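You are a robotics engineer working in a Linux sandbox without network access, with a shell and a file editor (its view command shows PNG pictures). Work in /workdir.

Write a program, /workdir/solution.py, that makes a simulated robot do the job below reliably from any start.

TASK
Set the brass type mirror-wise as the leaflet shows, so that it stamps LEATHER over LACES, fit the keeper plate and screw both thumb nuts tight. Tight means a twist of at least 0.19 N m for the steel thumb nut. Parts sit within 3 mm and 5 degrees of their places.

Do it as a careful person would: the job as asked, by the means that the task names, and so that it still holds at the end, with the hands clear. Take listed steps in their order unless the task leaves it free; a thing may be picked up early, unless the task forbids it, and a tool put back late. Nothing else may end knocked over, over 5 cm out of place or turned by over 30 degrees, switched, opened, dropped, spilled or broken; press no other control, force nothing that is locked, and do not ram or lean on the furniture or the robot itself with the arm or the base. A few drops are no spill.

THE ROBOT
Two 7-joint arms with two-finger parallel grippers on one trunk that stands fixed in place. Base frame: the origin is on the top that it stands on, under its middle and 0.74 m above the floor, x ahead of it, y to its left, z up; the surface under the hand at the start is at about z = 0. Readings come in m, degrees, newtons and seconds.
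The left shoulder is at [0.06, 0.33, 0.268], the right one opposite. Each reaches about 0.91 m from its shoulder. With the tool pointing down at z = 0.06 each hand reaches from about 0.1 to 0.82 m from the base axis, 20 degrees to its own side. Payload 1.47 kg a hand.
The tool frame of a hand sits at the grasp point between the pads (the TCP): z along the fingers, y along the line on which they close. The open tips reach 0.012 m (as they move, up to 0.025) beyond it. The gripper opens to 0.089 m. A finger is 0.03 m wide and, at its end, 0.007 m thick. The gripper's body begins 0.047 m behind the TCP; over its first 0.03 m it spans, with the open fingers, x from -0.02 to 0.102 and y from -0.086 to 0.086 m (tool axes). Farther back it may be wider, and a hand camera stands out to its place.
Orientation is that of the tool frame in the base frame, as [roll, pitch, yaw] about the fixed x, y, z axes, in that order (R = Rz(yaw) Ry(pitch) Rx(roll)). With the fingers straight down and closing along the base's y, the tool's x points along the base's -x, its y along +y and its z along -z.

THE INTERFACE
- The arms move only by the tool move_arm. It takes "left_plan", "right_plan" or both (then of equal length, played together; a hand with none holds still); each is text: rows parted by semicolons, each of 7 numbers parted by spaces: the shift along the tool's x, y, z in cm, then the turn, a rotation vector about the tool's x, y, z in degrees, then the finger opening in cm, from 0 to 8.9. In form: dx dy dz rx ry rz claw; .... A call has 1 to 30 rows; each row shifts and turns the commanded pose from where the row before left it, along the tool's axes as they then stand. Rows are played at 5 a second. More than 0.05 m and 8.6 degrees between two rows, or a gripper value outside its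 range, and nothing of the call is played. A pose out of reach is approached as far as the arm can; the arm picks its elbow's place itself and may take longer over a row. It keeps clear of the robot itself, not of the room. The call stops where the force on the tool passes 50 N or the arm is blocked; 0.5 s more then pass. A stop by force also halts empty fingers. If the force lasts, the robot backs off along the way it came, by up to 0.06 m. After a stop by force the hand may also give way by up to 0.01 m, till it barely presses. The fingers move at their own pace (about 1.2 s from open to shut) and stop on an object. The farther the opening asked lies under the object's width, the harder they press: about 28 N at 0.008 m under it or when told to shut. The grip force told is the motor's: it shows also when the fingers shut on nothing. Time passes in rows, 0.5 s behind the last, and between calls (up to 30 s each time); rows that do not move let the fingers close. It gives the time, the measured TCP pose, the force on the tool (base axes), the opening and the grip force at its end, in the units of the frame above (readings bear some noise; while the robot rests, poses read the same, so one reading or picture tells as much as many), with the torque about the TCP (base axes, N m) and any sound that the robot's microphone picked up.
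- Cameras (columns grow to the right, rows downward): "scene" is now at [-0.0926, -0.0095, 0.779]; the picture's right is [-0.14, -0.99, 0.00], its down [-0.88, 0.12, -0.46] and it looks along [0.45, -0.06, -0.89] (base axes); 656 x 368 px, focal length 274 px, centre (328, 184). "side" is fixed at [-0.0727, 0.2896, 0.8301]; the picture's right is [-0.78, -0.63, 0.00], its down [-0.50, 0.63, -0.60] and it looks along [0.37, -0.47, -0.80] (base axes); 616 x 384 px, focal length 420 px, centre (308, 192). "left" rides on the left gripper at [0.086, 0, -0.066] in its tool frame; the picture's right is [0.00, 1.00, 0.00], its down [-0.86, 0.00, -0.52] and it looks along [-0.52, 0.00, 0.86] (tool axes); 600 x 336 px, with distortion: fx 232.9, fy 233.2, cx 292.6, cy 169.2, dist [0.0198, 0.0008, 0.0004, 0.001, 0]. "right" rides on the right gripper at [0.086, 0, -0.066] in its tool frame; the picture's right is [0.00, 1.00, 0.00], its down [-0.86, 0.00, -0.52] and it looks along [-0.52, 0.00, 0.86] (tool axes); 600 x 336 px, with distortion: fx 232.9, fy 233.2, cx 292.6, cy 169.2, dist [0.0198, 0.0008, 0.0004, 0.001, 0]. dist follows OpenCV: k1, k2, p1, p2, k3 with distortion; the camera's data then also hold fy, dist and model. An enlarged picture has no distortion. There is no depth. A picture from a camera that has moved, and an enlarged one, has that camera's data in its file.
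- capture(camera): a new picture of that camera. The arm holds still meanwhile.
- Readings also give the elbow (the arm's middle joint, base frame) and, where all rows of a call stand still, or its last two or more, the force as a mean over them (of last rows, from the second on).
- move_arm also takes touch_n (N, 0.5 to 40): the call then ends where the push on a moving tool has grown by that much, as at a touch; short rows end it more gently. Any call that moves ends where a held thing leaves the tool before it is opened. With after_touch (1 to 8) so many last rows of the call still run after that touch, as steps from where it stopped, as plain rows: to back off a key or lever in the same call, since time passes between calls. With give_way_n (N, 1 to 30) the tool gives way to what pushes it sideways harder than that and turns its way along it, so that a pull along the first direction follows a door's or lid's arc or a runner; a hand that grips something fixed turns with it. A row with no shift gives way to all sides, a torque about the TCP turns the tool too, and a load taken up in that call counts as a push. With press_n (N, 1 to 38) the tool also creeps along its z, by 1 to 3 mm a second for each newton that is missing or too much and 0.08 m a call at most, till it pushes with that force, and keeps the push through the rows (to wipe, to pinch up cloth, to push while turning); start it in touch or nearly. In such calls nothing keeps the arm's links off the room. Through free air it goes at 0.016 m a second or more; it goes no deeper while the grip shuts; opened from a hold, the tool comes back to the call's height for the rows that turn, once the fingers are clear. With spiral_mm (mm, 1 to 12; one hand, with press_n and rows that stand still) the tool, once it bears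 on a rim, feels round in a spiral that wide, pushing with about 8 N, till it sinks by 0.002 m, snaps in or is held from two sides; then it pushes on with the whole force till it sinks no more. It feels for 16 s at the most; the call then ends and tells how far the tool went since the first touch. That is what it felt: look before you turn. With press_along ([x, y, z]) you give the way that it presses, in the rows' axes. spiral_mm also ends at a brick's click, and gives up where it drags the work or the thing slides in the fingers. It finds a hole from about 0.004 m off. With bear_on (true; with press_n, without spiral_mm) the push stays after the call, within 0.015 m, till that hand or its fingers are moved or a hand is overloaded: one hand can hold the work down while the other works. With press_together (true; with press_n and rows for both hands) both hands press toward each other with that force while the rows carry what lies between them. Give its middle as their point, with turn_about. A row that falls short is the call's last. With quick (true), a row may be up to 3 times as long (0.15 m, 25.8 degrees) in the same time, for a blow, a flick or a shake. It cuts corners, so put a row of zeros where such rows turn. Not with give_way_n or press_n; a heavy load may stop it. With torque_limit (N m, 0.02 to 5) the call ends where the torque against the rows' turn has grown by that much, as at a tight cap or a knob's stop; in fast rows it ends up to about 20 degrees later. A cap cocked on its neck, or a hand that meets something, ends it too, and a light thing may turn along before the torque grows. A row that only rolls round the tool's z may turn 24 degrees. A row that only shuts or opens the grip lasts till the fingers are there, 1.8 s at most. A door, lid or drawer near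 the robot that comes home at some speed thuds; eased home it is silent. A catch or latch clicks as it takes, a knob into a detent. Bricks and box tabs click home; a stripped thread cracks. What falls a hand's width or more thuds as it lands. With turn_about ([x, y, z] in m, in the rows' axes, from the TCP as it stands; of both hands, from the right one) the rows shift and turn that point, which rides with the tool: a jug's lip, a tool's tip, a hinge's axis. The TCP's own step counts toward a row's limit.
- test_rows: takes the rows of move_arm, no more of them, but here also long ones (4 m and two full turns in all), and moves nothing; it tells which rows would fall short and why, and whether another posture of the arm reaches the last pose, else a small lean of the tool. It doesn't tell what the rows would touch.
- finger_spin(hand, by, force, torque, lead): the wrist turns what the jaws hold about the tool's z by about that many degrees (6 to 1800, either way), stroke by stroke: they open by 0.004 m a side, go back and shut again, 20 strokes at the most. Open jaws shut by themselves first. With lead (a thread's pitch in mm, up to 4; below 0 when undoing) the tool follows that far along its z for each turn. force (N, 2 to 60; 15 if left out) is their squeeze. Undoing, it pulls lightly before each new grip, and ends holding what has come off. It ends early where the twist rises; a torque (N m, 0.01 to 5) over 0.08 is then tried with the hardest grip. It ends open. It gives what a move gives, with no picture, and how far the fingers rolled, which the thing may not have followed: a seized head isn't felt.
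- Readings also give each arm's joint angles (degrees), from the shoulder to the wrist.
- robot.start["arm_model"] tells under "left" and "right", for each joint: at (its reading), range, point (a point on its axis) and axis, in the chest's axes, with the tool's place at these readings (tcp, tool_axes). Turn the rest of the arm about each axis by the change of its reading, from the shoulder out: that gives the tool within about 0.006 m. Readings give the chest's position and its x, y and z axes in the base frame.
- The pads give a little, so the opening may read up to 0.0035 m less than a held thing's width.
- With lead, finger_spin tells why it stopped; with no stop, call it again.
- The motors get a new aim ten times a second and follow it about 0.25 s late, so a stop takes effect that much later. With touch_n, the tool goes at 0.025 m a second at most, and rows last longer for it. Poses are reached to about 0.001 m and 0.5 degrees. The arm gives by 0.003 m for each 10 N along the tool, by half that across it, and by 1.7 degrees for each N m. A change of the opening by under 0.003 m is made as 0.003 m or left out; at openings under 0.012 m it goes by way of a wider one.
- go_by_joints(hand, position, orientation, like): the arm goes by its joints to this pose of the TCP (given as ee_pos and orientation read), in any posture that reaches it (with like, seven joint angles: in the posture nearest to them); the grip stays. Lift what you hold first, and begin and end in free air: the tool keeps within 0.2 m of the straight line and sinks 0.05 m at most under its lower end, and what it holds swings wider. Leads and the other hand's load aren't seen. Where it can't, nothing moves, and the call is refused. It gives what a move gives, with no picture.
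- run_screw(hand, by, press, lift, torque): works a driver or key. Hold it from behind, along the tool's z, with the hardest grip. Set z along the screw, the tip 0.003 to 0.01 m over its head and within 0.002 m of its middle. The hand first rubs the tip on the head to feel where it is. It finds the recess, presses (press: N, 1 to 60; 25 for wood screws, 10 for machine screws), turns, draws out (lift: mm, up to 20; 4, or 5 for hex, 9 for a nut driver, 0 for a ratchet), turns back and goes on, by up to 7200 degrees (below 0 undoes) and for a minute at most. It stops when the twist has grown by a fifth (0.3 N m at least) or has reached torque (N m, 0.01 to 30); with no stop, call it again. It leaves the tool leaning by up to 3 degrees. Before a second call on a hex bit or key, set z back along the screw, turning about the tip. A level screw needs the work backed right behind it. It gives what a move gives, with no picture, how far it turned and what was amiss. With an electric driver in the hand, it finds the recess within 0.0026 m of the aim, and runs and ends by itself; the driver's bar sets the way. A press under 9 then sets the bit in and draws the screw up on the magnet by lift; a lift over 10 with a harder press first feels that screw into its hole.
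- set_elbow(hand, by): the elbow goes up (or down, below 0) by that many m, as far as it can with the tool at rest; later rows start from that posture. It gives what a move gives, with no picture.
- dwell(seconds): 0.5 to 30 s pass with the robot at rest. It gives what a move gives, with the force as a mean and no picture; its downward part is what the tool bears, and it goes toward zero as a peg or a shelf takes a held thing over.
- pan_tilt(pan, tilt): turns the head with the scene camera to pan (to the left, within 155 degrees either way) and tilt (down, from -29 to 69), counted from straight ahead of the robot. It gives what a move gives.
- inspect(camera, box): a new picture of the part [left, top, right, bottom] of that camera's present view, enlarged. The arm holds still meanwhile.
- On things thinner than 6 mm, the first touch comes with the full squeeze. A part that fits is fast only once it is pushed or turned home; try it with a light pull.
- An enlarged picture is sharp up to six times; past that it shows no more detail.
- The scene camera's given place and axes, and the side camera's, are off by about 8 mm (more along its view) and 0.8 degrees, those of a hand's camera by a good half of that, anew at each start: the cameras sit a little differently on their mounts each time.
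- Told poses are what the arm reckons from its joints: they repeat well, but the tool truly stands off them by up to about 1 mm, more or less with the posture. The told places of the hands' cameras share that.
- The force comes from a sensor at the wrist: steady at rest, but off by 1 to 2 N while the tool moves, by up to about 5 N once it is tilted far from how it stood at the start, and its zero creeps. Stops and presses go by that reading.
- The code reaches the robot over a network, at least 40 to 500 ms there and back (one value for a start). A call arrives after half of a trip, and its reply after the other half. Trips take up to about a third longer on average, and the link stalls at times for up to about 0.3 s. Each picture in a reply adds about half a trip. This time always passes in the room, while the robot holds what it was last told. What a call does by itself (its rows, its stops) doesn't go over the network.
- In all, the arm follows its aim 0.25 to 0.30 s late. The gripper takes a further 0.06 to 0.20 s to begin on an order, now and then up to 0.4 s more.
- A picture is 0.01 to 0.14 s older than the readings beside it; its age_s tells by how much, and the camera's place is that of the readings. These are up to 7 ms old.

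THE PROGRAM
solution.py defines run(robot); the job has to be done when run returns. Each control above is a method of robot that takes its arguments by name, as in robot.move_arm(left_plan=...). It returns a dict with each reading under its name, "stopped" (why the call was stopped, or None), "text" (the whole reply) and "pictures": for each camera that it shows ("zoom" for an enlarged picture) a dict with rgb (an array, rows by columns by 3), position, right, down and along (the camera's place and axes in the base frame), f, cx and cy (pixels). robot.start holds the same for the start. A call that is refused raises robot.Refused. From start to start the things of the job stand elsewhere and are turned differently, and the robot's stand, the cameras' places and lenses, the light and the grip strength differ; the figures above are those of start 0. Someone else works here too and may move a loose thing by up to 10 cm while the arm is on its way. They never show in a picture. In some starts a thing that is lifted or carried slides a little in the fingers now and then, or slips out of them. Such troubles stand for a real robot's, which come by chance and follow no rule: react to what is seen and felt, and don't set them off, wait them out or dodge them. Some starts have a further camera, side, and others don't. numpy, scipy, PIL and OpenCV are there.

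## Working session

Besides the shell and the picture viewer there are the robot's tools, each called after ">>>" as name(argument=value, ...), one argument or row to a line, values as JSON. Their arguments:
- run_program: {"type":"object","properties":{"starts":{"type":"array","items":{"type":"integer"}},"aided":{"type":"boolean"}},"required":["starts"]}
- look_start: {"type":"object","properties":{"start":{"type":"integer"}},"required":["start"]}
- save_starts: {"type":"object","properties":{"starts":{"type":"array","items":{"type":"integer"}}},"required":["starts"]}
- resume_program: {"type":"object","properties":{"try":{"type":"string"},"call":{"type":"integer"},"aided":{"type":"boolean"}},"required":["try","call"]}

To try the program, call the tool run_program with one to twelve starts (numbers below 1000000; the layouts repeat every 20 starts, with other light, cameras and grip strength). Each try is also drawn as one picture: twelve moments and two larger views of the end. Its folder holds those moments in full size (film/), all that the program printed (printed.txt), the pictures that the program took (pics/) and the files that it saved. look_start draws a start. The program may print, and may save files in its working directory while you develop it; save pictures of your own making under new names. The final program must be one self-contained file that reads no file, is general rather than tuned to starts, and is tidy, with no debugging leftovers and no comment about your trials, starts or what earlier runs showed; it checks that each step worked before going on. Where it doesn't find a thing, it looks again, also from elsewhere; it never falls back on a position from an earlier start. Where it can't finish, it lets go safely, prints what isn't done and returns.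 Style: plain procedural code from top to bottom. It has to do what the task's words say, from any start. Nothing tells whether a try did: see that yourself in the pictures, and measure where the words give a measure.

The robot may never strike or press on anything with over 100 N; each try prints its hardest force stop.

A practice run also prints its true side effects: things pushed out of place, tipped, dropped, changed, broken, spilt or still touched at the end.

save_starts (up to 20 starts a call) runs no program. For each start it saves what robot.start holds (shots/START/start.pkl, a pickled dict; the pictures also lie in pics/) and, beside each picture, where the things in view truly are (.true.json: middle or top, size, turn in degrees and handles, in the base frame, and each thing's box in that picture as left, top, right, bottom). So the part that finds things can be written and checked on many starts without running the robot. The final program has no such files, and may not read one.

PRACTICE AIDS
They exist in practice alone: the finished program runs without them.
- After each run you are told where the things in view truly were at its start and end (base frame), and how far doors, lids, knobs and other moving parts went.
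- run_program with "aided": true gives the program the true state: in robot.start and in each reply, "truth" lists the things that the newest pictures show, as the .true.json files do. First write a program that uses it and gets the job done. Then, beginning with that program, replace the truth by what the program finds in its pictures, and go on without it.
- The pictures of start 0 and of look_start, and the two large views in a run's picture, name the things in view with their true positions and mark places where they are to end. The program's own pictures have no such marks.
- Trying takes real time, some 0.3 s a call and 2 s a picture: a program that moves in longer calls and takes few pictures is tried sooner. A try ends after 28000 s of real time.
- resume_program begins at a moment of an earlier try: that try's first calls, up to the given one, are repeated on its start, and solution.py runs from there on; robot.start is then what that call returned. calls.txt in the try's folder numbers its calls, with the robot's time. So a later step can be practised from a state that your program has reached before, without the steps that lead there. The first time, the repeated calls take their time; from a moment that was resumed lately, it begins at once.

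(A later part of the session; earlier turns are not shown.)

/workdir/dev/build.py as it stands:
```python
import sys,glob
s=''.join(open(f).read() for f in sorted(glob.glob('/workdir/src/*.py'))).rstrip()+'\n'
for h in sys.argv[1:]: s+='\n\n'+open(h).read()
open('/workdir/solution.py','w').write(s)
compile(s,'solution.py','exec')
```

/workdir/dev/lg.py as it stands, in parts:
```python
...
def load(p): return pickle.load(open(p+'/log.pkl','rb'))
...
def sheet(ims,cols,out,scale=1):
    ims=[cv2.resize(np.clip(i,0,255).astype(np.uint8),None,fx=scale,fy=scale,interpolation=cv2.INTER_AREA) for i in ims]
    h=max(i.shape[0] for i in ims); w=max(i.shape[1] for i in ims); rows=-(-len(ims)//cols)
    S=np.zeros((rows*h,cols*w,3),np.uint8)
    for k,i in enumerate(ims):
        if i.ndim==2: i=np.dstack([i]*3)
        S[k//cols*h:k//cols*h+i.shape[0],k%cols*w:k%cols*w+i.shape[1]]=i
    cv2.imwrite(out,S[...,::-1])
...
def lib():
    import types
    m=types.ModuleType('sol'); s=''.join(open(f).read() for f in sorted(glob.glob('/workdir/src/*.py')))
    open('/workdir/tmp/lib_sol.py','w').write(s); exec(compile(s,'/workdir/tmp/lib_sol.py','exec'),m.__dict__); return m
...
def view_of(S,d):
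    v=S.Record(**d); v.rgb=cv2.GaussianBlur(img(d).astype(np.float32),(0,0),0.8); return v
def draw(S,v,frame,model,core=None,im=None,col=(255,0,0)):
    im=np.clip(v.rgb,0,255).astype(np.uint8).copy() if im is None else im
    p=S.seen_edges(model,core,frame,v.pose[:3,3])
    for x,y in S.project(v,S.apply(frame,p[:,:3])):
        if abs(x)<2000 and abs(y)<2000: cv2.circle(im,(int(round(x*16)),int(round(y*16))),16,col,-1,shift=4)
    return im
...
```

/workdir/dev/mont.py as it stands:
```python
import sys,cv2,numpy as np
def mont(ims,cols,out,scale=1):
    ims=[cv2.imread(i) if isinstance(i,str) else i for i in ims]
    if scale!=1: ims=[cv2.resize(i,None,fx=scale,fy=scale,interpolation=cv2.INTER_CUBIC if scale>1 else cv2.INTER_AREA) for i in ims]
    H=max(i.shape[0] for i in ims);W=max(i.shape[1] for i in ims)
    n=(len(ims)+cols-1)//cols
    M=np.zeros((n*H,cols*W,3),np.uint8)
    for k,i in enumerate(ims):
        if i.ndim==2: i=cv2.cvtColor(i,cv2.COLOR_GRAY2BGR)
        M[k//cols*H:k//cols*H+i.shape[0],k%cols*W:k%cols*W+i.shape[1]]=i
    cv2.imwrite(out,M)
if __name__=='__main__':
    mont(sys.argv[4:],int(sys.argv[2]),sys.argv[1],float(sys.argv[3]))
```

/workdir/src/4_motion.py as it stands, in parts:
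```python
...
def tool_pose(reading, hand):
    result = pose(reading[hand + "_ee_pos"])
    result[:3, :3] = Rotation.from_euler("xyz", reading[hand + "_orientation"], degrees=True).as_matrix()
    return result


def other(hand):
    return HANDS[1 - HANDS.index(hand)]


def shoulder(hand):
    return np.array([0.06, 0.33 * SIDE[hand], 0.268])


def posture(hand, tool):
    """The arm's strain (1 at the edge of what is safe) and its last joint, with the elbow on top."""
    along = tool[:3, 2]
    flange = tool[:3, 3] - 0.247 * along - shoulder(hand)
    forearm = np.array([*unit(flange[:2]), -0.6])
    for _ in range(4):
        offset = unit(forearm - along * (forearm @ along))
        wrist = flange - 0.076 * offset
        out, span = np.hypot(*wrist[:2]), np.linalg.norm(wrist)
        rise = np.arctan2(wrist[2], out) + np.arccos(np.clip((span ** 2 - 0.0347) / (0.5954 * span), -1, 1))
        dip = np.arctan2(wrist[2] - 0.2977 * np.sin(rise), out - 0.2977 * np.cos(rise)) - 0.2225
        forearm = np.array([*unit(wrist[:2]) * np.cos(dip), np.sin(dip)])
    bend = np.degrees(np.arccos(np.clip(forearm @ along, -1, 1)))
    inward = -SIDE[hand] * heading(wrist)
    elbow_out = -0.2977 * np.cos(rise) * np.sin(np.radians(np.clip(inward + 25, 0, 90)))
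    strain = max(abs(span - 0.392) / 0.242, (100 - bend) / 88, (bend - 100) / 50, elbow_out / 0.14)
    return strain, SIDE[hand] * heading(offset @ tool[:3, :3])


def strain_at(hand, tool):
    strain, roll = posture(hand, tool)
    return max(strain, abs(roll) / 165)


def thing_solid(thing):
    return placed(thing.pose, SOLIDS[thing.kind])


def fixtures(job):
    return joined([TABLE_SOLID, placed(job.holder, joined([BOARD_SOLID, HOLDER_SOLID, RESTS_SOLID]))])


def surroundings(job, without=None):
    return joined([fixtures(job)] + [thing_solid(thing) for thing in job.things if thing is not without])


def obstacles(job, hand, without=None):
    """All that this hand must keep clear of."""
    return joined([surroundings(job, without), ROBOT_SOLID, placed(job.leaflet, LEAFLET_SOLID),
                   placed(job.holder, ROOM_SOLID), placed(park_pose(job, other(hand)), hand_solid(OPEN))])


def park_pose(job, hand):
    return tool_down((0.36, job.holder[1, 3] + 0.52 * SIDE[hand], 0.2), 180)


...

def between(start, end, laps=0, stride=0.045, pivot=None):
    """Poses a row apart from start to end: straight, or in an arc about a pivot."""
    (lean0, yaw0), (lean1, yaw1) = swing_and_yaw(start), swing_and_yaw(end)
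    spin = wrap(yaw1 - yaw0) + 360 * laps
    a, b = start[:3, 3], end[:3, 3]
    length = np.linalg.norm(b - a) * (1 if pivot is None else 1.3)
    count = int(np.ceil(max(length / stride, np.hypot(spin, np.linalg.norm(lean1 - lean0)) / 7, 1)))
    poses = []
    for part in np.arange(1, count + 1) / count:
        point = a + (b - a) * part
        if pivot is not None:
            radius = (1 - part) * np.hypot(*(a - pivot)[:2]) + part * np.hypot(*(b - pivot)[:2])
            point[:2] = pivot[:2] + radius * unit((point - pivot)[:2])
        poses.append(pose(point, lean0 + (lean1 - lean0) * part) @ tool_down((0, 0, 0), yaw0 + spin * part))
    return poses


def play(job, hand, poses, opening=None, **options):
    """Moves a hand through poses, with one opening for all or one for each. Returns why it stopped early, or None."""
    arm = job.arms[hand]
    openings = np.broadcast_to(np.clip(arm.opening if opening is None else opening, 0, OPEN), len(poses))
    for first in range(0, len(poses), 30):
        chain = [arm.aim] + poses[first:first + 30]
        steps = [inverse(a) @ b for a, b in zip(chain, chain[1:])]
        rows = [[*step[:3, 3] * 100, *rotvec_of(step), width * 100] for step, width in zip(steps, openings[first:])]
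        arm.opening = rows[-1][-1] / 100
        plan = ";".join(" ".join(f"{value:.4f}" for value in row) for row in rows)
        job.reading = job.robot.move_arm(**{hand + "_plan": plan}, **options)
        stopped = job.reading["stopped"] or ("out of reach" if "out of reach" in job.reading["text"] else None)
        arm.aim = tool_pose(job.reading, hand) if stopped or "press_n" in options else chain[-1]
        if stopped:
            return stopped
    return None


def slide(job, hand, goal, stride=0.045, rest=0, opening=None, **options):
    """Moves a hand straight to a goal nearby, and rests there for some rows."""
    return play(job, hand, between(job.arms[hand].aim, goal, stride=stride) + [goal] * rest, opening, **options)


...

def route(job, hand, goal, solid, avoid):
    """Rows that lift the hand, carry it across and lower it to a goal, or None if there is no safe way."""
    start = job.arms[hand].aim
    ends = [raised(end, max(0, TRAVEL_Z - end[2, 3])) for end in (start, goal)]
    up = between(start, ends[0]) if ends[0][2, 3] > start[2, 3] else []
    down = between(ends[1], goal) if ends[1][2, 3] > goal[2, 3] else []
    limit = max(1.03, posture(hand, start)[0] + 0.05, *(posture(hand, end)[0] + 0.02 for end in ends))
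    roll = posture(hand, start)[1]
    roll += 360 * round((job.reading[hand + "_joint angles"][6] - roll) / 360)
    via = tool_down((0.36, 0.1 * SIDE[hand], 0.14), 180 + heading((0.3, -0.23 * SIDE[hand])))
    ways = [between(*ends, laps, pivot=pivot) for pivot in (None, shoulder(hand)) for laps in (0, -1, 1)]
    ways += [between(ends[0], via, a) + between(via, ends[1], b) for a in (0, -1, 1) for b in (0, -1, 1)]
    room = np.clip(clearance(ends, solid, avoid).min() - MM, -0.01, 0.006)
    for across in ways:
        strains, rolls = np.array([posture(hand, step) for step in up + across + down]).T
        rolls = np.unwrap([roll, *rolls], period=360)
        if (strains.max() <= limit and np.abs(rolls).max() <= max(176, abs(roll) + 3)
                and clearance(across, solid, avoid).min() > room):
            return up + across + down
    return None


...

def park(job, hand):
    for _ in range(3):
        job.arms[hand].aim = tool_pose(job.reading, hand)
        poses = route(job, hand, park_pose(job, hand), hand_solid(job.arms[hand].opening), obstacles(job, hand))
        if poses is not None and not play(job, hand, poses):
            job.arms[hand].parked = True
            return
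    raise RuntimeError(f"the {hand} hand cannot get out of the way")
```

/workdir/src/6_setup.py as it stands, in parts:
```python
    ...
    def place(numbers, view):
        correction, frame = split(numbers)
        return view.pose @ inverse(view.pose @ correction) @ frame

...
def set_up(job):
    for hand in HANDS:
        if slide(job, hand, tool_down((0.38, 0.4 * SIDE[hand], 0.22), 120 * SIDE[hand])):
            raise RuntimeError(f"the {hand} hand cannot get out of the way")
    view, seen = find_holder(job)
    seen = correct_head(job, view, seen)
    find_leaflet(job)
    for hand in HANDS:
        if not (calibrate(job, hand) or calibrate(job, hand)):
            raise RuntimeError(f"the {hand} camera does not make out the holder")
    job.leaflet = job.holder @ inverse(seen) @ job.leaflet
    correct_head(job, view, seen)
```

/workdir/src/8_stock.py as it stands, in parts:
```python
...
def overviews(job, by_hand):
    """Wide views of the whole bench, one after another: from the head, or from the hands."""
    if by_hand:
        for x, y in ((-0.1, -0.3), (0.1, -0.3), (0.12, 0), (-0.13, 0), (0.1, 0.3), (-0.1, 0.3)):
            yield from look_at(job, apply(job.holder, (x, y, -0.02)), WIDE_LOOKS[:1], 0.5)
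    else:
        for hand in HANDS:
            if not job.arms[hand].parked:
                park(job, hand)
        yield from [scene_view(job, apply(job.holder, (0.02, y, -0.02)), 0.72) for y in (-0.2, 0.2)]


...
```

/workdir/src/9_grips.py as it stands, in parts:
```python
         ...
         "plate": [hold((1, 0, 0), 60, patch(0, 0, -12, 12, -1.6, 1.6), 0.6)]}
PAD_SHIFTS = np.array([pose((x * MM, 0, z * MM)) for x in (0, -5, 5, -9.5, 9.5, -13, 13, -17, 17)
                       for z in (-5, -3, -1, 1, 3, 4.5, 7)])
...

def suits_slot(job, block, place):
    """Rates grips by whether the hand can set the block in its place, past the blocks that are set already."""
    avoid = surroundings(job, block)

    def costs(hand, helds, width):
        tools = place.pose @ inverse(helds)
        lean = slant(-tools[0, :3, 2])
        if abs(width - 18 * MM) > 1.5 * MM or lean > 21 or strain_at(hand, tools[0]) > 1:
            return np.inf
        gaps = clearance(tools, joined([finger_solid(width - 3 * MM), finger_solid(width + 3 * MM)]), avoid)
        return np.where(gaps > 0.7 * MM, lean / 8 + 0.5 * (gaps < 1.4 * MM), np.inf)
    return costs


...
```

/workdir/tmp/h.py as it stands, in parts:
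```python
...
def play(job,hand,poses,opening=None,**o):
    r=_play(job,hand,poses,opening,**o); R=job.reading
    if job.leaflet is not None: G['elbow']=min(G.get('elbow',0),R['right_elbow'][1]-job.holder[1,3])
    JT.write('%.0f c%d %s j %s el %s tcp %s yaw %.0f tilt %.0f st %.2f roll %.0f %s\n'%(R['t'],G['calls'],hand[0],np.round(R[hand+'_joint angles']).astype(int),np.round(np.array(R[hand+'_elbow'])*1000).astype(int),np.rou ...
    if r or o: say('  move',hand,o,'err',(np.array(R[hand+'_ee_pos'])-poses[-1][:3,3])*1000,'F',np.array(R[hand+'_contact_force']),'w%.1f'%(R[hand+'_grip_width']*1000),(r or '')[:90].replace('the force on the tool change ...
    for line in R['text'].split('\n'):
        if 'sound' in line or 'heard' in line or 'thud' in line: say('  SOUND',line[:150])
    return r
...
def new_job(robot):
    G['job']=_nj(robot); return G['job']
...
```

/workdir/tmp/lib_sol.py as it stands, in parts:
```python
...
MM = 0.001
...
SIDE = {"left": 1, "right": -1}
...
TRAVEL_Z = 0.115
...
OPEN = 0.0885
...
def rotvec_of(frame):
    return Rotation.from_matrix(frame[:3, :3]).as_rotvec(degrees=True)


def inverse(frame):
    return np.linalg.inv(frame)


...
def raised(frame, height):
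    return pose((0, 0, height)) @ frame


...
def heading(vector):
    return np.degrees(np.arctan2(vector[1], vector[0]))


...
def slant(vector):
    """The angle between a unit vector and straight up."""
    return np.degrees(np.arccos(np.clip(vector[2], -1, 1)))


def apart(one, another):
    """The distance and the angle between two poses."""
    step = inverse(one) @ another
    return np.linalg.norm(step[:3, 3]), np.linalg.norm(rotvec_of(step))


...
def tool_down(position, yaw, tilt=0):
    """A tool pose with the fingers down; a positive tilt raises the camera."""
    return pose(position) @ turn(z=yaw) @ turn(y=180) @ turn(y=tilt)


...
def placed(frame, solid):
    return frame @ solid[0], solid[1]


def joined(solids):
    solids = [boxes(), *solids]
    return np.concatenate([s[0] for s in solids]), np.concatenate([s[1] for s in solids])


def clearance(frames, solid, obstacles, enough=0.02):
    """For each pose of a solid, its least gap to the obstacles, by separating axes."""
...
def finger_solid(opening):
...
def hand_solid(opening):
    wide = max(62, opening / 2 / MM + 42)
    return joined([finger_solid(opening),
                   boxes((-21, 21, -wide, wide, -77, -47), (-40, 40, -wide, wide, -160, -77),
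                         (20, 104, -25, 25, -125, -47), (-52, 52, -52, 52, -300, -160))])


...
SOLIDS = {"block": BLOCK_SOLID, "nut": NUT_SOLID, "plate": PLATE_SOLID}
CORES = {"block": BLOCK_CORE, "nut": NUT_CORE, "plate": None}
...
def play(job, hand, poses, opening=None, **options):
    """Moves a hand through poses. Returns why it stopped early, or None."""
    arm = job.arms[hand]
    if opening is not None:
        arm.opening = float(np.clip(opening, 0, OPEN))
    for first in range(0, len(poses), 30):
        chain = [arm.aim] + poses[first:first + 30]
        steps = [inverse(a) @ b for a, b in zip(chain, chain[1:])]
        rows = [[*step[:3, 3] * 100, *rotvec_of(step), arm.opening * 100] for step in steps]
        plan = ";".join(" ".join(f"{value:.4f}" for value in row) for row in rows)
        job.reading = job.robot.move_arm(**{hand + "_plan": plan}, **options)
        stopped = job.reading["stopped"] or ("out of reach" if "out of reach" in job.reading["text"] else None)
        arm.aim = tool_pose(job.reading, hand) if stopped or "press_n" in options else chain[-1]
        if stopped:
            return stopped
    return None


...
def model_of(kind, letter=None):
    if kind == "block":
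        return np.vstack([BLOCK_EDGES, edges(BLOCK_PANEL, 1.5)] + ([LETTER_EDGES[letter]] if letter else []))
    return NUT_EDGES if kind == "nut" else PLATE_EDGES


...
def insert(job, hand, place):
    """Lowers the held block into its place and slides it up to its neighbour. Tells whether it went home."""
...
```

```bash
cd /workdir && cut -c1-900 runs/012_start4/log.txt; ls runs/012_start4/pics | grep png | tail -22 | tr '\n' ' '
```

```text
  61.3 c25  overviews False
  66.8 c26    move right {} err [-4.2  6.1 -3.6] F [ 0.4 -0.2 -0.1] w88.8 stopped in row 14 (right hand): the arm was blocked (forearm on something outside); the co
  78.0 c33  = examine_plate plate None [248.8  66.2  23.8] tilt2 yaw0.1 s0.94
  78.0 c33  pick plate None [248.8  66.2  23.8] tilt2 yaw0.1 s0.94 | right w60 open69 tilt0 cost0.7 held [-0.  -0.  16.4]
  92.5 c39      move right {'touch_n': 6} err [0.4 0.3 0.5] F [0.2 0.2 0. ] w68.8 
  96.2 c41  = pick True w59.9
  96.2 c41  lower_plate right
  98.3 c43    in hand True shift [-0.1 -0.9  0.4] rot [-0.1  0.7  0.2] sup 0.71
  98.3 c44    = sight_holder [ 0.1 -0.6  0. ] [-0.  0.  0.] sup 0.91
 109.7 c49      move right {'touch_n': 7} err [-0.3  0.4  3.2] F [-0.4 -0.7  0.5] w59.9 stopped in row 20 (right hand): the force on the tool changed by as much as was asked; the
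 109.7 c49  = lower_plate True
 117.3 c55  = examine_plate plate None [348.9  65.6  32.5] tilt1 yaw0.3 s0.97
 129.6 c61  = examine [260. 300.] -> nut None [259.  300.8  19. ] tilt0 yaw-178.4 s0.92
 149.4 c68  = examine [ 219. -100.] -> nut None [ 218.7 -100.1   19. ] tilt0 yaw-148.9 s0.92
 149.4 c68  pick nut None [ 218.7 -100.1   19. ] tilt0 yaw-148.9 s0.92 | left w25 open34 tilt0 cost1.5 held [ 0.  0. 22.]
 163.9 c74      move left {'touch_n': 6} err [-0.6 -0.2 -0.4] F [-0.5  0.2  0.5] w33.7 
 167.8 c76  = pick True w23.3
 170.4 c78  in hand True shift [0.8 1.7 1.6] rot [ 0.  -0.4 -0. ] sup 0.66
 170.4 c79  = sight_holder [-0.4 -0.2 -0. ] [ 0.  -0.  -0.1] sup 0.93
 179.8 c84    move left {'touch_n': 5} err [-0.7 -0.1  2.2] F [ 0.4 -1.1 -2.1] w23.3 stopped in row 14 (left hand): the force on the tool changed by as much as was asked; the 
 179.8 c84  touch height 4.2
 221.0 c86  spin t: 221.0 | left_ee_pos: [0.3501, -0.0219, 0.0702] | left_orientation: [-180.0, 0.3, 129.2] | left_contact_force: [-0.5, -0.1, 0.6] | left_mean force: [-0.37, 0.01, 0.48] | left_ft_torque: [0.01, -0.06, 0.0] | left_grip_width: 0.0352 | left_finger_force: 0.1 | left_joint angles: [-8.8, 23.6, 59.8, 129.8, -31.2, 41.9, -157.8] | left_elbow: [0.2071, 0.3069, 0.5259] | right_ee_pos: [0.3601, -0.4533, 0.1994] | right_orientation: [179.9, 0.0, -0.1] | right_contact_force: [0.1, -0.3, 0.1] | right_mean force: [0.33, -0.11, 0.02] | right_ft_torque: [0.05, 0.02, 0.0] | right_grip_width: 0.0881 | right_finger_force: 0.2 | right_joint ang
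 221.0 c86  h 7.5 dxy [-0.1 -0.5] F [-0.5 -0.1  0.6] w 0.0352 j7 -157.8 None
 259.0 c88  spin t: 259.0
 259.0 c88  h 10.0 dxy [ 0.4 -0. ] F [-0.5  0.   0.6] w 0.0 j7 -109.0 the grip shut on nothing
 267.9 c96  = examine [349. -22.] -> None
 267.9 c96  pick nut None [259.  300.8  19. ] tilt0 yaw-178.4 s0.92 | right w25 open34 tilt0 cost2.3 held [ 0. -0. 22.]
 292.8 c103     move right {'touch_n': 6} err [-0.6 -0.4  0.1] F [0.5 0.  0.6] w33.7 
 296.7 c105 = pick True w23.3
 300.3 c107 in hand True shift [ 1.7 -0.7  0. ] rot [-0.   0.2  0. ] sup 0.84
 300.3 c108 = sight_holder [-0.9  0.7 -0. ] [ 0.   0.  -0.1] sup 0.97
 308.4 c113   move right {'touch_n': 5} err [0.  0.2 4.4] F [0.7 0.  0.6] w23.3 stopped in row 11 (right hand): the force on the tool changed by as much as was asked; the
 308.4 c113 touch height 6.4
 349.4 c115 spin t: 349.4 | left_ee_pos: [0.3598, 0.5866, 0.2002] | left_orientation: [-179.7, 0.2, 0.0] | left_contact_force: [-0.3, -0.4, 0.5] | left_mean force: [-0.48, -0.27, 0.61] | left_ft_torque: [0.05, -0.05, 0.0] | left_grip_width: 0.0881 | left_finger_force: 0.0 | left_joint angles: [-56.9, -13.0, 15.8, 134.9, 3.7, 57.6, -43.5] | left_elbow: [0.063, 0.308, 0.5649] | right_ee_pos: [0.3494, 0.154, 0.0661] | right_orientation: [179.0, -0.2, -120.5] | right_contact_force: [0.3, -0.4, 0.3] | right_mean force: [0.16, -0.48, 0.2] | right_ft_torque: [0.07, 0.04, 0.01] | right_grip_width: 0.0352 | right_finger_force: 0.1 | right_joint angles:
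 349.4 c115 h 5.1 dxy [1.1 1. ] F [ 0.3 -0.4  0.3] w 0.0352 j7 169.6 None
 398.8 c117 spin t: 398.8
 398.8 c117 h 2.9 dxy [1.2 1.3] F [ 0.5 -0.1  0.3] w 0.0352 j7 169.8 None
 448.6 c119 spin t: 448.6
 448.6 c119 h 1.4 dxy [1.1 1.3] F [ 0.3 -0.4  0.3] w 0.0352 j7 170.4 None
 469.0 c121 spin t: 469.0
 469.0 c121 h 1.1 dxy [1.5 1.3] F [0.5 0.  0.2] w 0.0352 j7 24.2 the twist at the wrist rose to the torque asked for
 478.0 c129 = examine [349.4 154. ] -> None
 478.0 c129 end cpu 43 elbow -0.59
089_zoom.png 098_zoom.png 099_zoom.png 104_zoom.png 106_zoom.png 109_zoom.png 112_zoom.png 115_zoom.png 117_zoom.png 119_zoom.png 123_zoom.png 132_zoom.png 133_zoom.png 137_zoom.png 139_zoom.png 142_zoom.png 145_zoom.png 148_zoom.png 150_zoom.png 154_zoom.png 156_zoom.png 158_zoom.png 
```

```bash
cd /workdir && head -24 runs/012_start4/joints.txt; cd runs/012_start4/pics; python3 ../../../dev/mont.py /workdir/tmp/m.png 3 0.7 104_zoom.png 106_zoom.png 109_zoom.png 112_zoom.png 115_zoom.png 119_zoom.png 137_zoom.png 142_zoom.png 145_zoom.png 148_zoom.png 150_zoom.png 156_zoom.png; ls | grep png | tail -42 | tr '\n' ' '
```

```text
4 c1 l j [ 11 -30 -21 144 -11  64 -62] el [-36 369 547] tcp [380 400 220] yaw 120 tilt 0 st 0.42 roll -72 
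9 c2 r j [ 35 -38 -41 143 -25  69 -50] el [ -41 -443  524] tcp [ 380 -400  220] yaw -120 tilt 0 st 0.42 roll -73 
15 c7 r j [ 17 -33 -37 146 -22  64  -5] el [ -49 -397  537] tcp [ 360 -462  200] yaw 180 tilt 0 st 0.46 roll -24 
20 c8 l j [  42   15   -8  116   11   63 -155] el [158 253 538] tcp [420  53 119] yaw -3 tilt 15 st 0.43 roll -154 
25 c10 l j [ 42 -15 -12 154  18  35 -78] el [ 49 355 564] tcp [358 125 119] yaw 87 tilt 15 st 0.73 roll -82 
29 c12 l j [ 20 -22  37 159   2  30  52] el [-18 324 555] tcp [287  62 118] yaw 177 tilt 15 st 0.77 roll 69 
34 c14 l j [ 10  17  46 119 -24  64 157] el [172 271 537] tcp [349  -9 119] yaw -93 tilt 15 st 0.45 roll 147 
39 c16 l j [-10 -14 -29 135  -8  58 -34] el [ 29 350 563] tcp [361 584 199] yaw 180 tilt 0 st 0.48 roll -41 
47 c18 r j [  62   32  -19   92   18   72 -158] el [ 169 -166  491] tcp [416  81 117] yaw 14 tilt 15 st 0.58 roll -151 
52 c20 r j [ 73   2 -30 137  24  37 -79] el [ 101 -285  559] tcp [366   0 119] yaw -76 tilt 15 st 0.72 roll -78 
57 c22 r j [ 77  -1 -15 141 -22  32  67] el [  83 -289  562] tcp [285  49 118] yaw -166 tilt 15 st 0.78 roll 66 
61 c24 r j [ 80  29 -20  97  -1  66 138] el [ 110 -151  501] tcp [334 130 120] yaw 104 tilt 15 st 0.53 roll 144 
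67 c26 r j [ 46 -54 -56 145 -44  78  17] el [ -63 -519  463] tcp [ 356 -448  196] yaw 180 tilt 0 st 0.46 roll -21 
68 c27 r j [ 46 -54 -56 144 -44  78  16] el [ -62 -519  463] tcp [ 360 -454  200] yaw 180 tilt 0 st 0.46 roll -22 
76 c30 r j [ 81 -16 -17 138  -5  58  67] el [  70 -367  563] tcp [235   5 199] yaw -180 tilt 0 st 0.48 roll 62 
78 c32 r j [ 82   6 -14 116   2  59  67] el [  83 -253  555] tcp [236 126 198] yaw -180 tilt 0 st 0.47 roll 68 
86 c34 r j [ 78   8 -14 134   3  38 -28] el [  91 -242  551] tcp [249  66  80] yaw -90 tilt 0 st 0.71 roll -25 
88 c36 r j [ 78   9 -14 135   4  36 -28] el [  92 -238  549] tcp [249  66  72] yaw -90 tilt 0 st 0.73 roll -25 
89 c37 r j [ 78   9 -13 135   4  36 -29] el [  92 -238  549] tcp [248  66  72] yaw -90 tilt 0 st 0.73 roll -27 
90 c38 r j [ 78   9 -14 135   4  36 -28] el [  92 -239  550] tcp [249  66  73] yaw -90 tilt 0 st 0.73 roll -25 
92 c39 r j [ 77  14 -12 136   6  31 -29] el [  97 -216  540] tcp [249  67  41] yaw -90 tilt 0 st 0.79 roll -25 
95 c40 r j [ 77  14 -12 136   6  31 -30] el [  97 -216  540] tcp [249  66  41] yaw -90 tilt 0 st 0.79 roll -25 
96 c41 r j [ 77   8 -13 135   3  37 -28] el [  91 -244  551] tcp [249  66  81] yaw -90 tilt 0 st 0.71 roll -25 
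98 c42 r j [ 76  16 -15 123   7  41 -34] el [ 106 -207  535] tcp [299 101  84] yaw -90 tilt 1 st 0.68 roll -30 
018_zoom.png 024_zoom.png 027_zoom.png 029_zoom.png 032_zoom.png 036_zoom.png 037_zoom.png 040_zoom.png 042_zoom.png 045_zoom.png 055_zoom.png 056_zoom.png 067_zoom.png 070_zoom.png 073_zoom.png 075_zoom.png 077_zoom.png 081_zoom.png 083_zoom.png 086_zoom.png 089_zoom.png 098_zoom.png 099_zoom.png 104_zoom.png 106_zoom.png 109_zoom.png 112_zoom.png 115_zoom.png 117_zoom.png 119_zoom.png 123_zoom.png 132_zoom.png 133_zoom.png 137_zoom.png 139_zoom.png 142_zoom.png 145_zoom.png 148_zoom.png 150_zoom.png 154_zoom.png 156_zoom.png 158_zoom.png 
```

View /workdir/tmp/m.png

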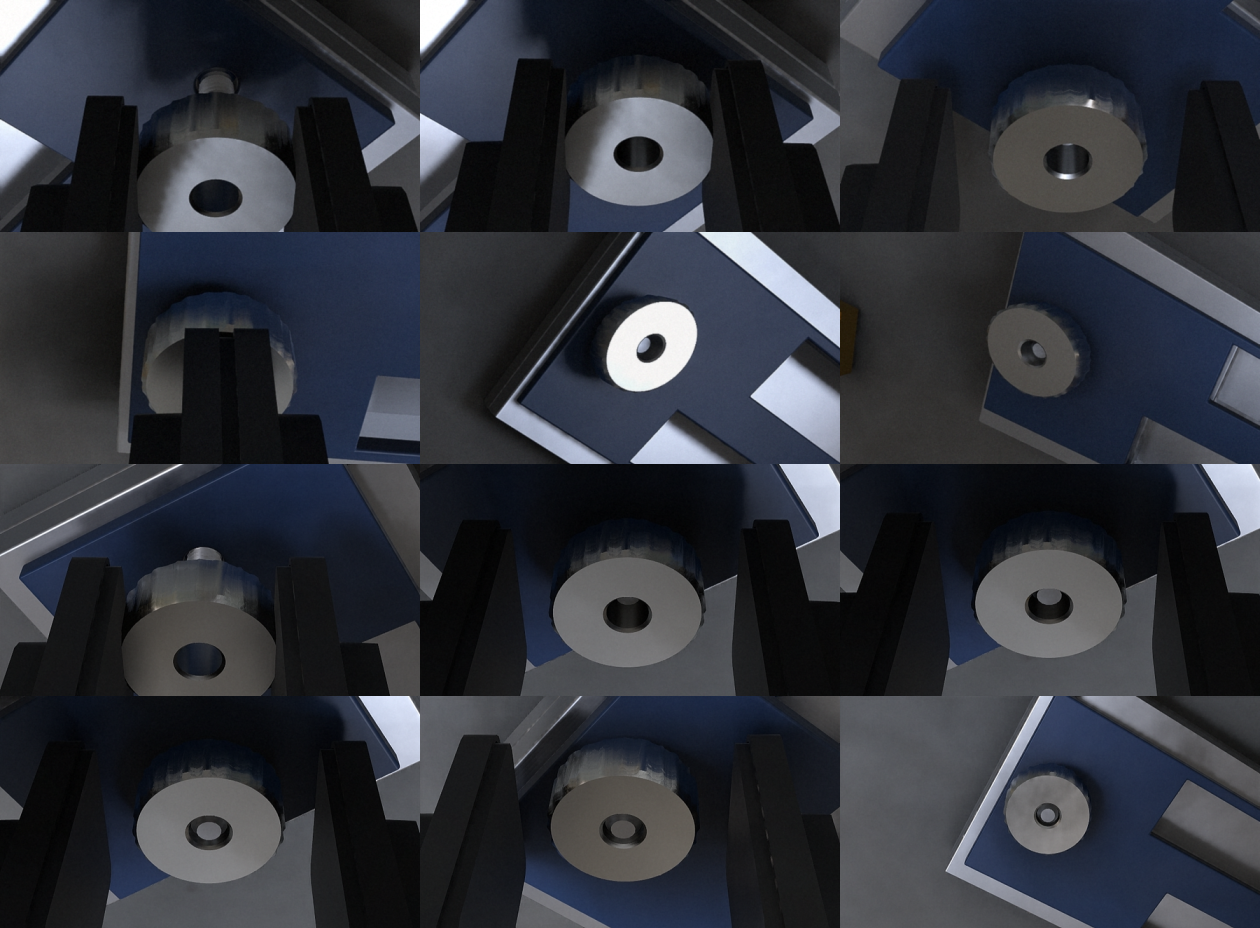

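```bash
cd /workdir
cat > dev/hook_elbow.py <<'EOF'
def run(robot):
    np.set_printoptions(precision=0,suppress=True,linewidth=200)
    job=new_job(robot)
    def show(tag,hand):
        R=job.reading; print('%.1f'%R['t'],tag,np.array(R[hand+'_joint angles']),np.array(R[hand+'_elbow'])*1000,np.array(R[hand+'_ee_pos'])*1000,np.array(R[hand+'_orientation']),R['stopped'])
    print([j['range'] for j in robot.start['arm_model']['left']['joints']] if 'joints' in robot.start['arm_model']['left'] else robot.start['arm_model']['left'])
    slide(job,'right',tool_down((0.38,-0.4,0.22),-120))
    h='left'
    def go(p,yaw,tilt=0): slide(job,h,tool_down(p,yaw,tilt)); show('rows',h)
    def elbow(by):
        job.reading=robot.set_elbow(hand=h,by=by); show('elbow',h); job.arms[h].aim=tool_pose(job.reading,h)
    def joints(p,yaw,like,tilt=0):
        g=tool_down(p,yaw,tilt)
        try:
            job.reading=robot.go_by_joints(hand=h,position=list(p),orientation=list(Rotation.from_matrix(g[:3,:3]).as_euler('xyz',degrees=True)),like=like); show('joints',h)
            job.arms[h].aim=tool_pose(job.reading,h)
        except robot.Refused as e: print('refused',e)
    go((0.33,-0.13,0.12),-104+0*180) if False else None
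    go((0.38,0.3,0.2),90); go((0.33,-0.13,0.12),170); go((0.33,-0.13,0.12),-104)
    go((0.36,0.46,0.2),180)
    elbow(0.3); print(job.reading['text'][-300:])
    elbow(0.3)
    go((0.33,-0.13,0.12),-104); go((0.36,0.46,0.2),180)
    joints((0.36,0.46,0.2),180,[-23,-22,0,140,0,60,-20]); print(job.reading['text'][-300:])
    joints((0.33,-0.13,0.12),-104,[60,28,0,100,0,62,140])
    joints((0.36,0.46,0.2),180,[-23,-22,0,140,0,60,-20])
    go((0.33,-0.13,0.12),-104)
    a=job.arms[h].aim; ps=between(a,tool_down((0.36,0.46,0.2),180))
    for k in range(0,len(ps),4):
        play(job,h,ps[k:k+4]); show('chunk',h); elbow(0.1)
EOF
python3 dev/build.py dev/hook_elbow.py
```

```text
(no output)
```

>>> run_program(
  starts=[0],
  aided=true,
)

```text
start 0: the program ran to its end; ended at 56 s after 21 calls; force stops 0; side effects: none; picture: runs/013_start0/film.png
truly, at the start (base frame, m): type holder middle [0.339, -0.035, 0.029], turned -90.0 degrees; letter l block middle [0.475, -0.017, 0.011], turned -85.0 degrees; letter e block middle [0.354, 0.164, 0.026], turned 150.0 degrees; letter a block middle [0.263, -0.234, 0.026], turned 61.0 degrees; letter t block middle [0.214, 0.131, 0.026], turned -136.0 degrees; letter h block middle [0.456, -0.093, 0.012], turned -15.0 degrees; letter e block middle [0.459, 0.088, 0.012], turned -25.0 degrees; letter r block middle [0.357, -0.196, 0.026], turned 64.0 degrees; letter l block middle [0.215, 0.247, 0.026], turned 60.0 degrees; letter a block middle [0.328, -0.241, 0.026], turned -13.0 degrees; letter c block middle [0.46, 0.151, 0.012], turned 28.0 degrees; letter e block middle [0.304, -0.286, 0.026], turned -170.0 degrees; letter s block middle [0.443, 0.046, 0.026], turned 72.0 degrees;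 blue keeper plate middle [0.2, -0.035, 0.024], turned -90.0 degrees; steel thumb nut middle [0.266, 0.224, 0.019], turned -47.0 degrees; steel thumb nut middle [0.361, -0.305, 0.019], turned -8.0 degrees
truly, at the end (base frame, m): type holder middle [0.339, -0.035, 0.029], turned -90.0 degrees; letter l block middle [0.475, -0.017, 0.011], turned -85.0 degrees; letter e block middle [0.354, 0.164, 0.026], turned 150.0 degrees; letter a block middle [0.263, -0.234, 0.026], turned 61.0 degrees; letter t block middle [0.214, 0.131, 0.026], turned -136.0 degrees; letter h block middle [0.456, -0.093, 0.012], turned -15.0 degrees; letter e block middle [0.459, 0.088, 0.012], turned -25.0 degrees; letter r block middle [0.357, -0.196, 0.026], turned 64.0 degrees; letter l block middle [0.215, 0.247, 0.026], turned 60.0 degrees; letter a block middle [0.328, -0.241, 0.026], turned -13.0 degrees; letter c block middle [0.46, 0.151, 0.012], turned 28.0 degrees; letter e block middle [0.304, -0.286, 0.026], turned -170.0 degrees; letter s block middle [0.443, 0.046, 0.026], turned 72.0 degrees; blue keeper plate middle [0.2, -0.035, 0.024], turned -90.0 degrees; steel thumb nut middle [0.266, 0.224, 0.019], turned -47.0 degrees; steel thumb nut middle [0.361, -0.305, 0.019], turned -8.0 degrees
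 48.  19.  12. 111.  -5.  50. 139.] [149. 214. 527.] [ 331. -130.  120.] [-180.    0.   76.] None
20.3 rows [ 20. -34. -39. 146. -23.  64.  -3.] [-53. 405. 533.] [360. 460. 199.] [180.  -0.   0.] None
21.6 elbow [  1. -29. -23. 147. -12.  60. -12.] [-38. 352. 548.] [360. 459. 200.] [180.  -0.   0.] None
 -0.03, 0.0]
right_grip_width: 0.0888
right_finger_force: 0.0
right_joint angles: [30.6, -35.3, -37.4, 143.4, -22.3, 67.6, -52.2]
right_elbow: [-0.0399, -0.4259, 0.531]
chest position: [-0.0, 0.0001, 0.2681]
chest axes: [[1.0, 0.0, 0.0], [0.0, 1.0, 0.0], [0.0, 0.0, 1.0]]
head pan, tilt: [-8.0, 62.9]
23.0 elbow [-19. -27.  -4. 147.  -2.  59. -22.] [-21. 305. 553.] [360. 459. 199.] [180.  -0.   0.] None
26.6 rows [ 14.  29.  52. 110. -28.  55. 154.] [216. 250. 509.] [ 328. -130.  120.] [-180.    0.   76.] None
30.2 rows [-22. -26.  -2. 147.  -1.  60. -23.] [-18. 302. 554.] [360. 461. 200.] [180.   0.  -0.] None
32.0 joints [-21. -26.  -2. 147.  -1.  60. -23.] [-18. 301. 554.] [360. 460. 200.] [-180.    0.   -0.] None
, 0.02, 0.0]
right_grip_width: 0.0888
right_finger_force: 0.0
right_joint angles: [30.6, -35.3, -37.3, 143.4, -22.3, 67.6, -52.2]
right_elbow: [-0.0399, -0.4259, 0.531]
chest position: [-0.0, 0.0001, 0.2681]
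chest axes: [[1.0, 0.0, 0.0], [0.0, 1.0, 0.0], [0.0, 0.0, 1.0]]
head pan, tilt: [-8.0, 62.9]
36.1 joints [ 61.  19.  -2. 111.   1.  50. 135.] [131. 203. 528.] [ 330. -130.  120.] [-180.   -0.   76.] None
40.1 joints [-20. -26.  -3. 147.  -1.  59. -22.] [-20. 304. 554.] [360. 461. 200.] [180.  -0.  -0.] None
43.9 rows [ 14.  30.  51. 109. -28.  55. 155.] [218. 248. 507.] [ 331. -131.  117.] [-180.   -0.   76.] None
45.5 chunk [-20. -12.  65. 138.  15.  49.  89.] [ 38. 272. 559.] [339.  38. 141.] [-180.    0.   54.] None
47.0 elbow [ 11.  -6.  35. 138.   5.  48.  97.] [ 65. 298. 564.] [340.  38. 141.] [-180.    0.   54.] None
48.6 chunk [  9. -28.  14. 154.   8.  54.  49.] [-35. 332. 550.] [347. 207. 166.] [180.  -0.  32.] None
49.7 elbow [  9. -28.  14. 153.   8.  54.  49.] [-34. 331. 551.] [346. 207. 166.] [180.  -0.  32.] None
52.1 chunk [  0. -32.  -8. 153.  -5.  59.   7.] [-52. 338. 544.] [356. 375. 189.] [-180.    0.   11.] None
53.2 elbow [  0. -32.  -8. 153.  -5.  59.   7.] [-52. 338. 544.] [356. 375. 189.] [-180.   -0.   11.] None
54.4 chunk [ -2. -28. -20. 146. -10.  61. -15.] [-33. 344. 550.] [360. 461. 200.] [179.   0.  -0.] None
55.5 elbow [ -2. -28. -20. 146. -10.  61. -15.] [-34. 344. 550.] [360. 460. 200.] [180.   0.  -0.] None
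```

```bash
cd /workdir && cat > dev/t_inhand.py <<'EOF'
import sys; sys.path.insert(0,'/workdir/dev')
from lg import *
np.set_printoptions(precision=1,suppress=True,linewidth=200)
S=lib(); ims=[]
for r in sys.argv[2:]:
    L,J=load(r)
    for tag,call,views,extra in L:
        if tag!='inhand': continue
        hand,job,held=extra; arm=job.arms[hand]; th=arm.load
        if sys.argv[1] not in(th.kind,str(call)): continue
        v=view_of(S,views[0]); m=S.model_of(th.kind,th.letter); c=S.CORES[th.kind]
        im=draw(S,v,v.tool@arm.grip.held,m,c,col=(0,255,0)); im=draw(S,v,v.tool@held,m,c,im); ims.append(im)
sheet(ims,2,'/workdir/tmp/m.png',1)
EOF
python3 dev/t_inhand.py nut runs/012_start4; python3 - <<'EOF'
import pickle,glob,numpy as np
for k in range(20):
    try: s=pickle.load(open(f'/workdir/shots/{k}/start.pkl','rb'))
    except Exception as e: continue
    if k%4==0: print(k,s['left_ee_pos'],s['right_ee_pos'],s['right_elbow'],s['left_orientation'])
m=s['arm_model']['left']; print([ (j['range']) for j in (m['joints'] if isinstance(m,dict) and 'joints' in m else m)])
EOF
```

```text
0 [0.3824, 0.0841, 0.3514] [0.3405, -0.314, 0.3554] [0.001, -0.533, 0.4779] [-180.0, 0.0, -179.9]
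4 [0.335, 0.2033, 0.3625] [0.4363, -0.1538, 0.2961] [0.097, -0.4151, 0.5509] [-179.9, -0.1, -180.0]
8 [0.3834, 0.0796, 0.308] [0.3406, -0.1914, 0.3576] [0.018, -0.4598, 0.5329] [180.0, 0.0, -179.9]
12 [0.3671, 0.1364, 0.352] [0.4068, -0.2214, 0.3061] [0.067, -0.4799, 0.5251] [-180.0, 0.0, -180.0]
16 [0.3843, 0.0765, 0.333] [0.3741, -0.2731, 0.3625] [0.0398, -0.5119, 0.5029] [180.0, 0.0, -179.9]Traceback (most recent call last):
  File "<stdin>", line 6, in <module>
TypeError: string indices must be integers, not 'str'
```

View /workdir/tmp/m.png

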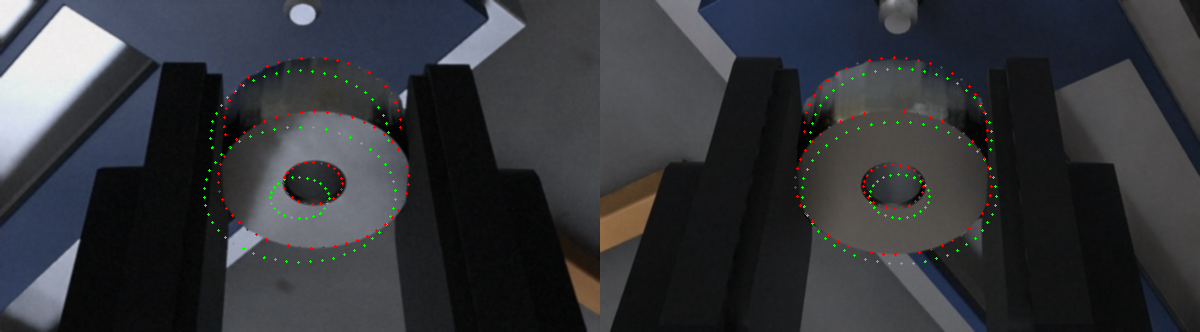

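```bash
cd /workdir && python3 - <<'EOF'
p='src/4_motion.py'; s=open(p).read()
s=s.replace('''"""The arm's strain (1 at the edge of what is safe) and its last joint, with the elbow on top."""''','''"""The arm's strain (1 at the edge of what is safe) and roughly its joint angles, with the elbow on top."""''')
s=s.replace('''    return strain, SIDE[hand] * heading(offset @ tool[:3, :3])
''','''    return strain, [inward, 80 - np.degrees(rise), 0, 10 + np.degrees(rise - dip), 0, bend,
                    SIDE[hand] * heading(offset @ tool[:3, :3])]
''')
s=s.replace('''    strain, roll = posture(hand, tool)
    return max(strain, abs(roll) / 165)''','''    strain, joints = posture(hand, tool)
    return max(strain, abs(joints[6]) / 165)''')
s=s.replace('''def between(start, end, laps=0, stride=0.045, pivot=None):
    """Poses a row apart from start to end: straight, or in an arc about a pivot."""''','''def between(start, end, laps=0, pivot=None, stride=0.045, swing=7):
    """Poses from start to end, at most a stride and a swing apart: straight, or in an arc about a pivot."""''')
s=s.replace("np.linalg.norm(lean1 - lean0)) / 7, 1)","np.linalg.norm(lean1 - lean0)) / swing, 1)")
a=s.index("def route("); 
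s=s[:a]+'''def hop(job, hand, goals):
    """Goes to poses in free air by the joints, which keeps the elbow on top. Returns why it stopped early."""
    for goal in goals:
        try:
            job.reading = job.robot.go_by_joints(
                hand=hand, position=goal[:3, 3].tolist(), like=[float(angle) for angle in posture(hand, goal)[1]],
                orientation=Rotation.from_matrix(goal[:3, :3]).as_euler("xyz", degrees=True).tolist())
        except job.robot.Refused as refusal:
            return str(refusal)
        job.arms[hand].aim = tool_pose(job.reading, hand)
        if job.reading["stopped"]:
            return job.reading["stopped"]
    return None


def route(job, hand, start, end, solid):
    """Short hops on a safe way between two poses at travelling height, or None if there is no such way."""
    avoid = obstacles(job, hand)
    room = min(clearance([start, end], solid, avoid).min() - MM, 0.012)
    limit = max(1.03, posture(hand, start)[0] + 0.05, posture(hand, end)[0] + 0.02)
    roll = job.reading[hand + "_joint angles"][6]
    via = tool_down((0.36, 0.1 * SIDE[hand], 0.14), 180 + heading((0.3, -0.23 * SIDE[hand])))
    ways = [[(start, end, laps, pivot)] for pivot in (None, shoulder(hand)) for laps in (0, -1, 1)]
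    ways += [[(start, via, first), (via, end, second)] for first in (0, -1, 1) for second in (0, -1, 1)]
    for legs in ways:
        steps = [step for leg in legs for step in between(*leg, stride=0.02)]
        strains, joints = zip(*(posture(hand, step) for step in steps))
        rolls = np.unwrap([roll] + [angles[6] for angles in joints], period=360)
        if max(strains) <= limit and np.abs(rolls[1:]).max() < 178 and clearance(steps, solid, avoid).min() > room:
            return [step for leg in legs for step in between(*leg, stride=0.12, swing=100)]
    return None


def cross(job, hand, goal, opening=None):
    """Lifts a hand and its load, carries them across and lowers them to a goal. Returns why it stopped early."""
    arm = job.arms[hand]
    arm.parked, arm.aim = False, tool_pose(job.reading, hand)
    opening = arm.opening if opening is None else opening
    solid = hand_solid(min(opening, arm.opening))
    if arm.load is not None:
        solid = joined([hand_solid(arm.grip.width), placed(arm.grip.held, SOLIDS[arm.load.kind])])
    start, end = (raised(tool, max(0, TRAVEL_Z - tool[2, 3])) for tool in (arm.aim, goal))
    hops = route(job, hand, start, end, solid)
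    stopped = "no safe way" if hops is None else None
    if not stopped and (apart(arm.aim, start)[0] > 5 * MM or opening < arm.opening):
        stopped = slide(job, hand, start, opening=min(opening, arm.opening))
    stopped = stopped or hop(job, hand, hops) or slide(job, hand, goal, stride=0.02, rest=2, opening=opening)
    if stopped:
        arm.setbacks.append(goal)
    return stopped


def park(job, hand):
    if not job.arms[hand].parked and all(cross(job, hand, park_pose(job, hand)) for _ in range(3)):
        raise RuntimeError(f"the {hand} hand cannot get out of the way")
    job.arms[hand].parked = True


def travel(job, hand, goal, opening=None):
    """Takes a hand to a goal while the other one is parked. Returns why it stopped early."""
    park(job, other(hand))
    return cross(job, hand, goal, opening)


'''
s=s.replace('''    """Moves a hand through poses, with one opening for all or one for each. Returns why it stopped early, or None."""
    arm = job.arms[hand]
    openings = np.broadcast_to(np.clip(arm.opening if opening is None else opening, 0, OPEN), len(poses))
''','''    """Moves a hand through poses. Returns why it stopped early, or None."""
    arm = job.arms[hand]
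    arm.opening = arm.opening if opening is None else opening
''')
s=s.replace('''rows = [[*step[:3, 3] * 100, *rotvec_of(step), width * 100] for step, width in zip(steps, openings[first:])]
        arm.opening = rows[-1][-1] / 100
''','''rows = [[*step[:3, 3] * 100, *rotvec_of(step), arm.opening * 100] for step in steps]
''')
open(p,'w').write(s)
import re,glob
for p in glob.glob('src/[5-9a-e]_*.py'):
    s=open(p).read()
    s=re.sub(r'(travel\(.*?), rest=\d\)',r'\1)',s)
    s=s.replace('''            if not job.arms[hand].parked:
                park(job, hand)''','''            park(job, hand)''').replace('''        if not job.arms[hand].parked:
            park(job, hand)''','''        park(job, hand)''')
    open(p,'w').write(s)
p='src/6_setup.py'; s=open(p).read()
s=s.replace('''        if slide(job, hand, tool_down((0.38, 0.4 * SIDE[hand], 0.22), 120 * SIDE[hand])):
''','''        aside = tool_down((0.38, 0.4 * SIDE[hand], 0.22), 120 * SIDE[hand])
        if hop(job, hand, between(job.arms[hand].aim, aside, stride=0.2, swing=100)):
''')
open(p,'w').write(s)
p='src/9_grips.py'; s=open(p).read()
s=s.replace("(0, -5, 5, -9.5, 9.5, -13, 13, -17, 17)","(0, -4, 4, -8, 8, -11, 11, -14, 14, -17, 17)")
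s=s.replace('''def suits_slot(job, block, place):
    """Rates grips by whether the hand can set the block in its place, past the blocks that are set already."""
    avoid = surroundings(job, block)

    def costs(hand, helds, width):
        tools = place.pose @ inverse(helds)
        lean = slant(-tools[0, :3, 2])
        if abs(width - 18 * MM) > 1.5 * MM or lean > 21 or strain_at(hand, tools[0]) > 1:
            return np.inf
        gaps = clearance(tools, joined([finger_solid(width - 3 * MM), finger_solid(width + 3 * MM)]), avoid)
        return np.where(gaps > 0.7 * MM, lean / 8 + 0.5 * (gaps < 1.4 * MM), np.inf)
    return costs
''','''def suits_slot(job, place, margin):
    """Rates grips by whether the hand can set a block in its place, past the blocks that are set already."""
    avoid = joined([fixtures(job)] + [thing_solid(thing) for thing in job.things if thing.done])

    def costs(hand, helds, width):
        tools = place.pose @ inverse(helds)
        lean = slant(-tools[0, :3, 2])
        if abs(width - 18 * MM) > 1.5 * MM or lean > 21 or strain_at(hand, tools[0]) > 1:
            return np.inf
        gaps = clearance(tools, joined([finger_solid(width - 3 * MM), finger_solid(width + 3 * MM)]), avoid)
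        return np.where(gaps > margin, lean / 8 + 0.5 * (gaps < margin + MM), np.inf)
    return costs
''')
open(p,'w').write(s)
EOF
grep -n "rest=" src/*.py | cut -c1-150; cat > dev/t_post.py <<'EOF'
import sys; sys.path.insert(0,'/workdir/dev')
from lg import *
np.set_printoptions(precision=0,suppress=True,linewidth=200)
S=lib()
print(np.array(S.posture('left',S.tool_down((0.36,0.46,0.2),180))[1]),'[-20 -26 -3 147 -1 59 -22]')
print(np.array(S.posture('left',S.tool_down((0.33,-0.13,0.12),-104))[1]),'[61 19 -2 111 1 50 135]')
EOF
python3 dev/t_post.py
```

```text
src/4_motion.py:104:def slide(job, hand, goal, stride=0.045, rest=0, opening=None, **options):
src/4_motion.py:116:        stopped = slide(job, hand, goal, stride=0.01, rest=1)
src/4_motion.py:173:    stopped = stopped or hop(job, hand, hops) or slide(job, hand, goal, stride=0.02, rest=2, opening=opening)
src/c_plate.py:23:        if not (slide(job, hand, tool_at(holder, z=0.03), stride=0.015, rest=1)
[-23. -26.   0. 147.   0.  60. -23.] [-20 -26 -3 147 -1 59 -22]
[ 60.  19.   0. 111.   0.  50. 136.] [61 19 -2 111 1 50 135]
```

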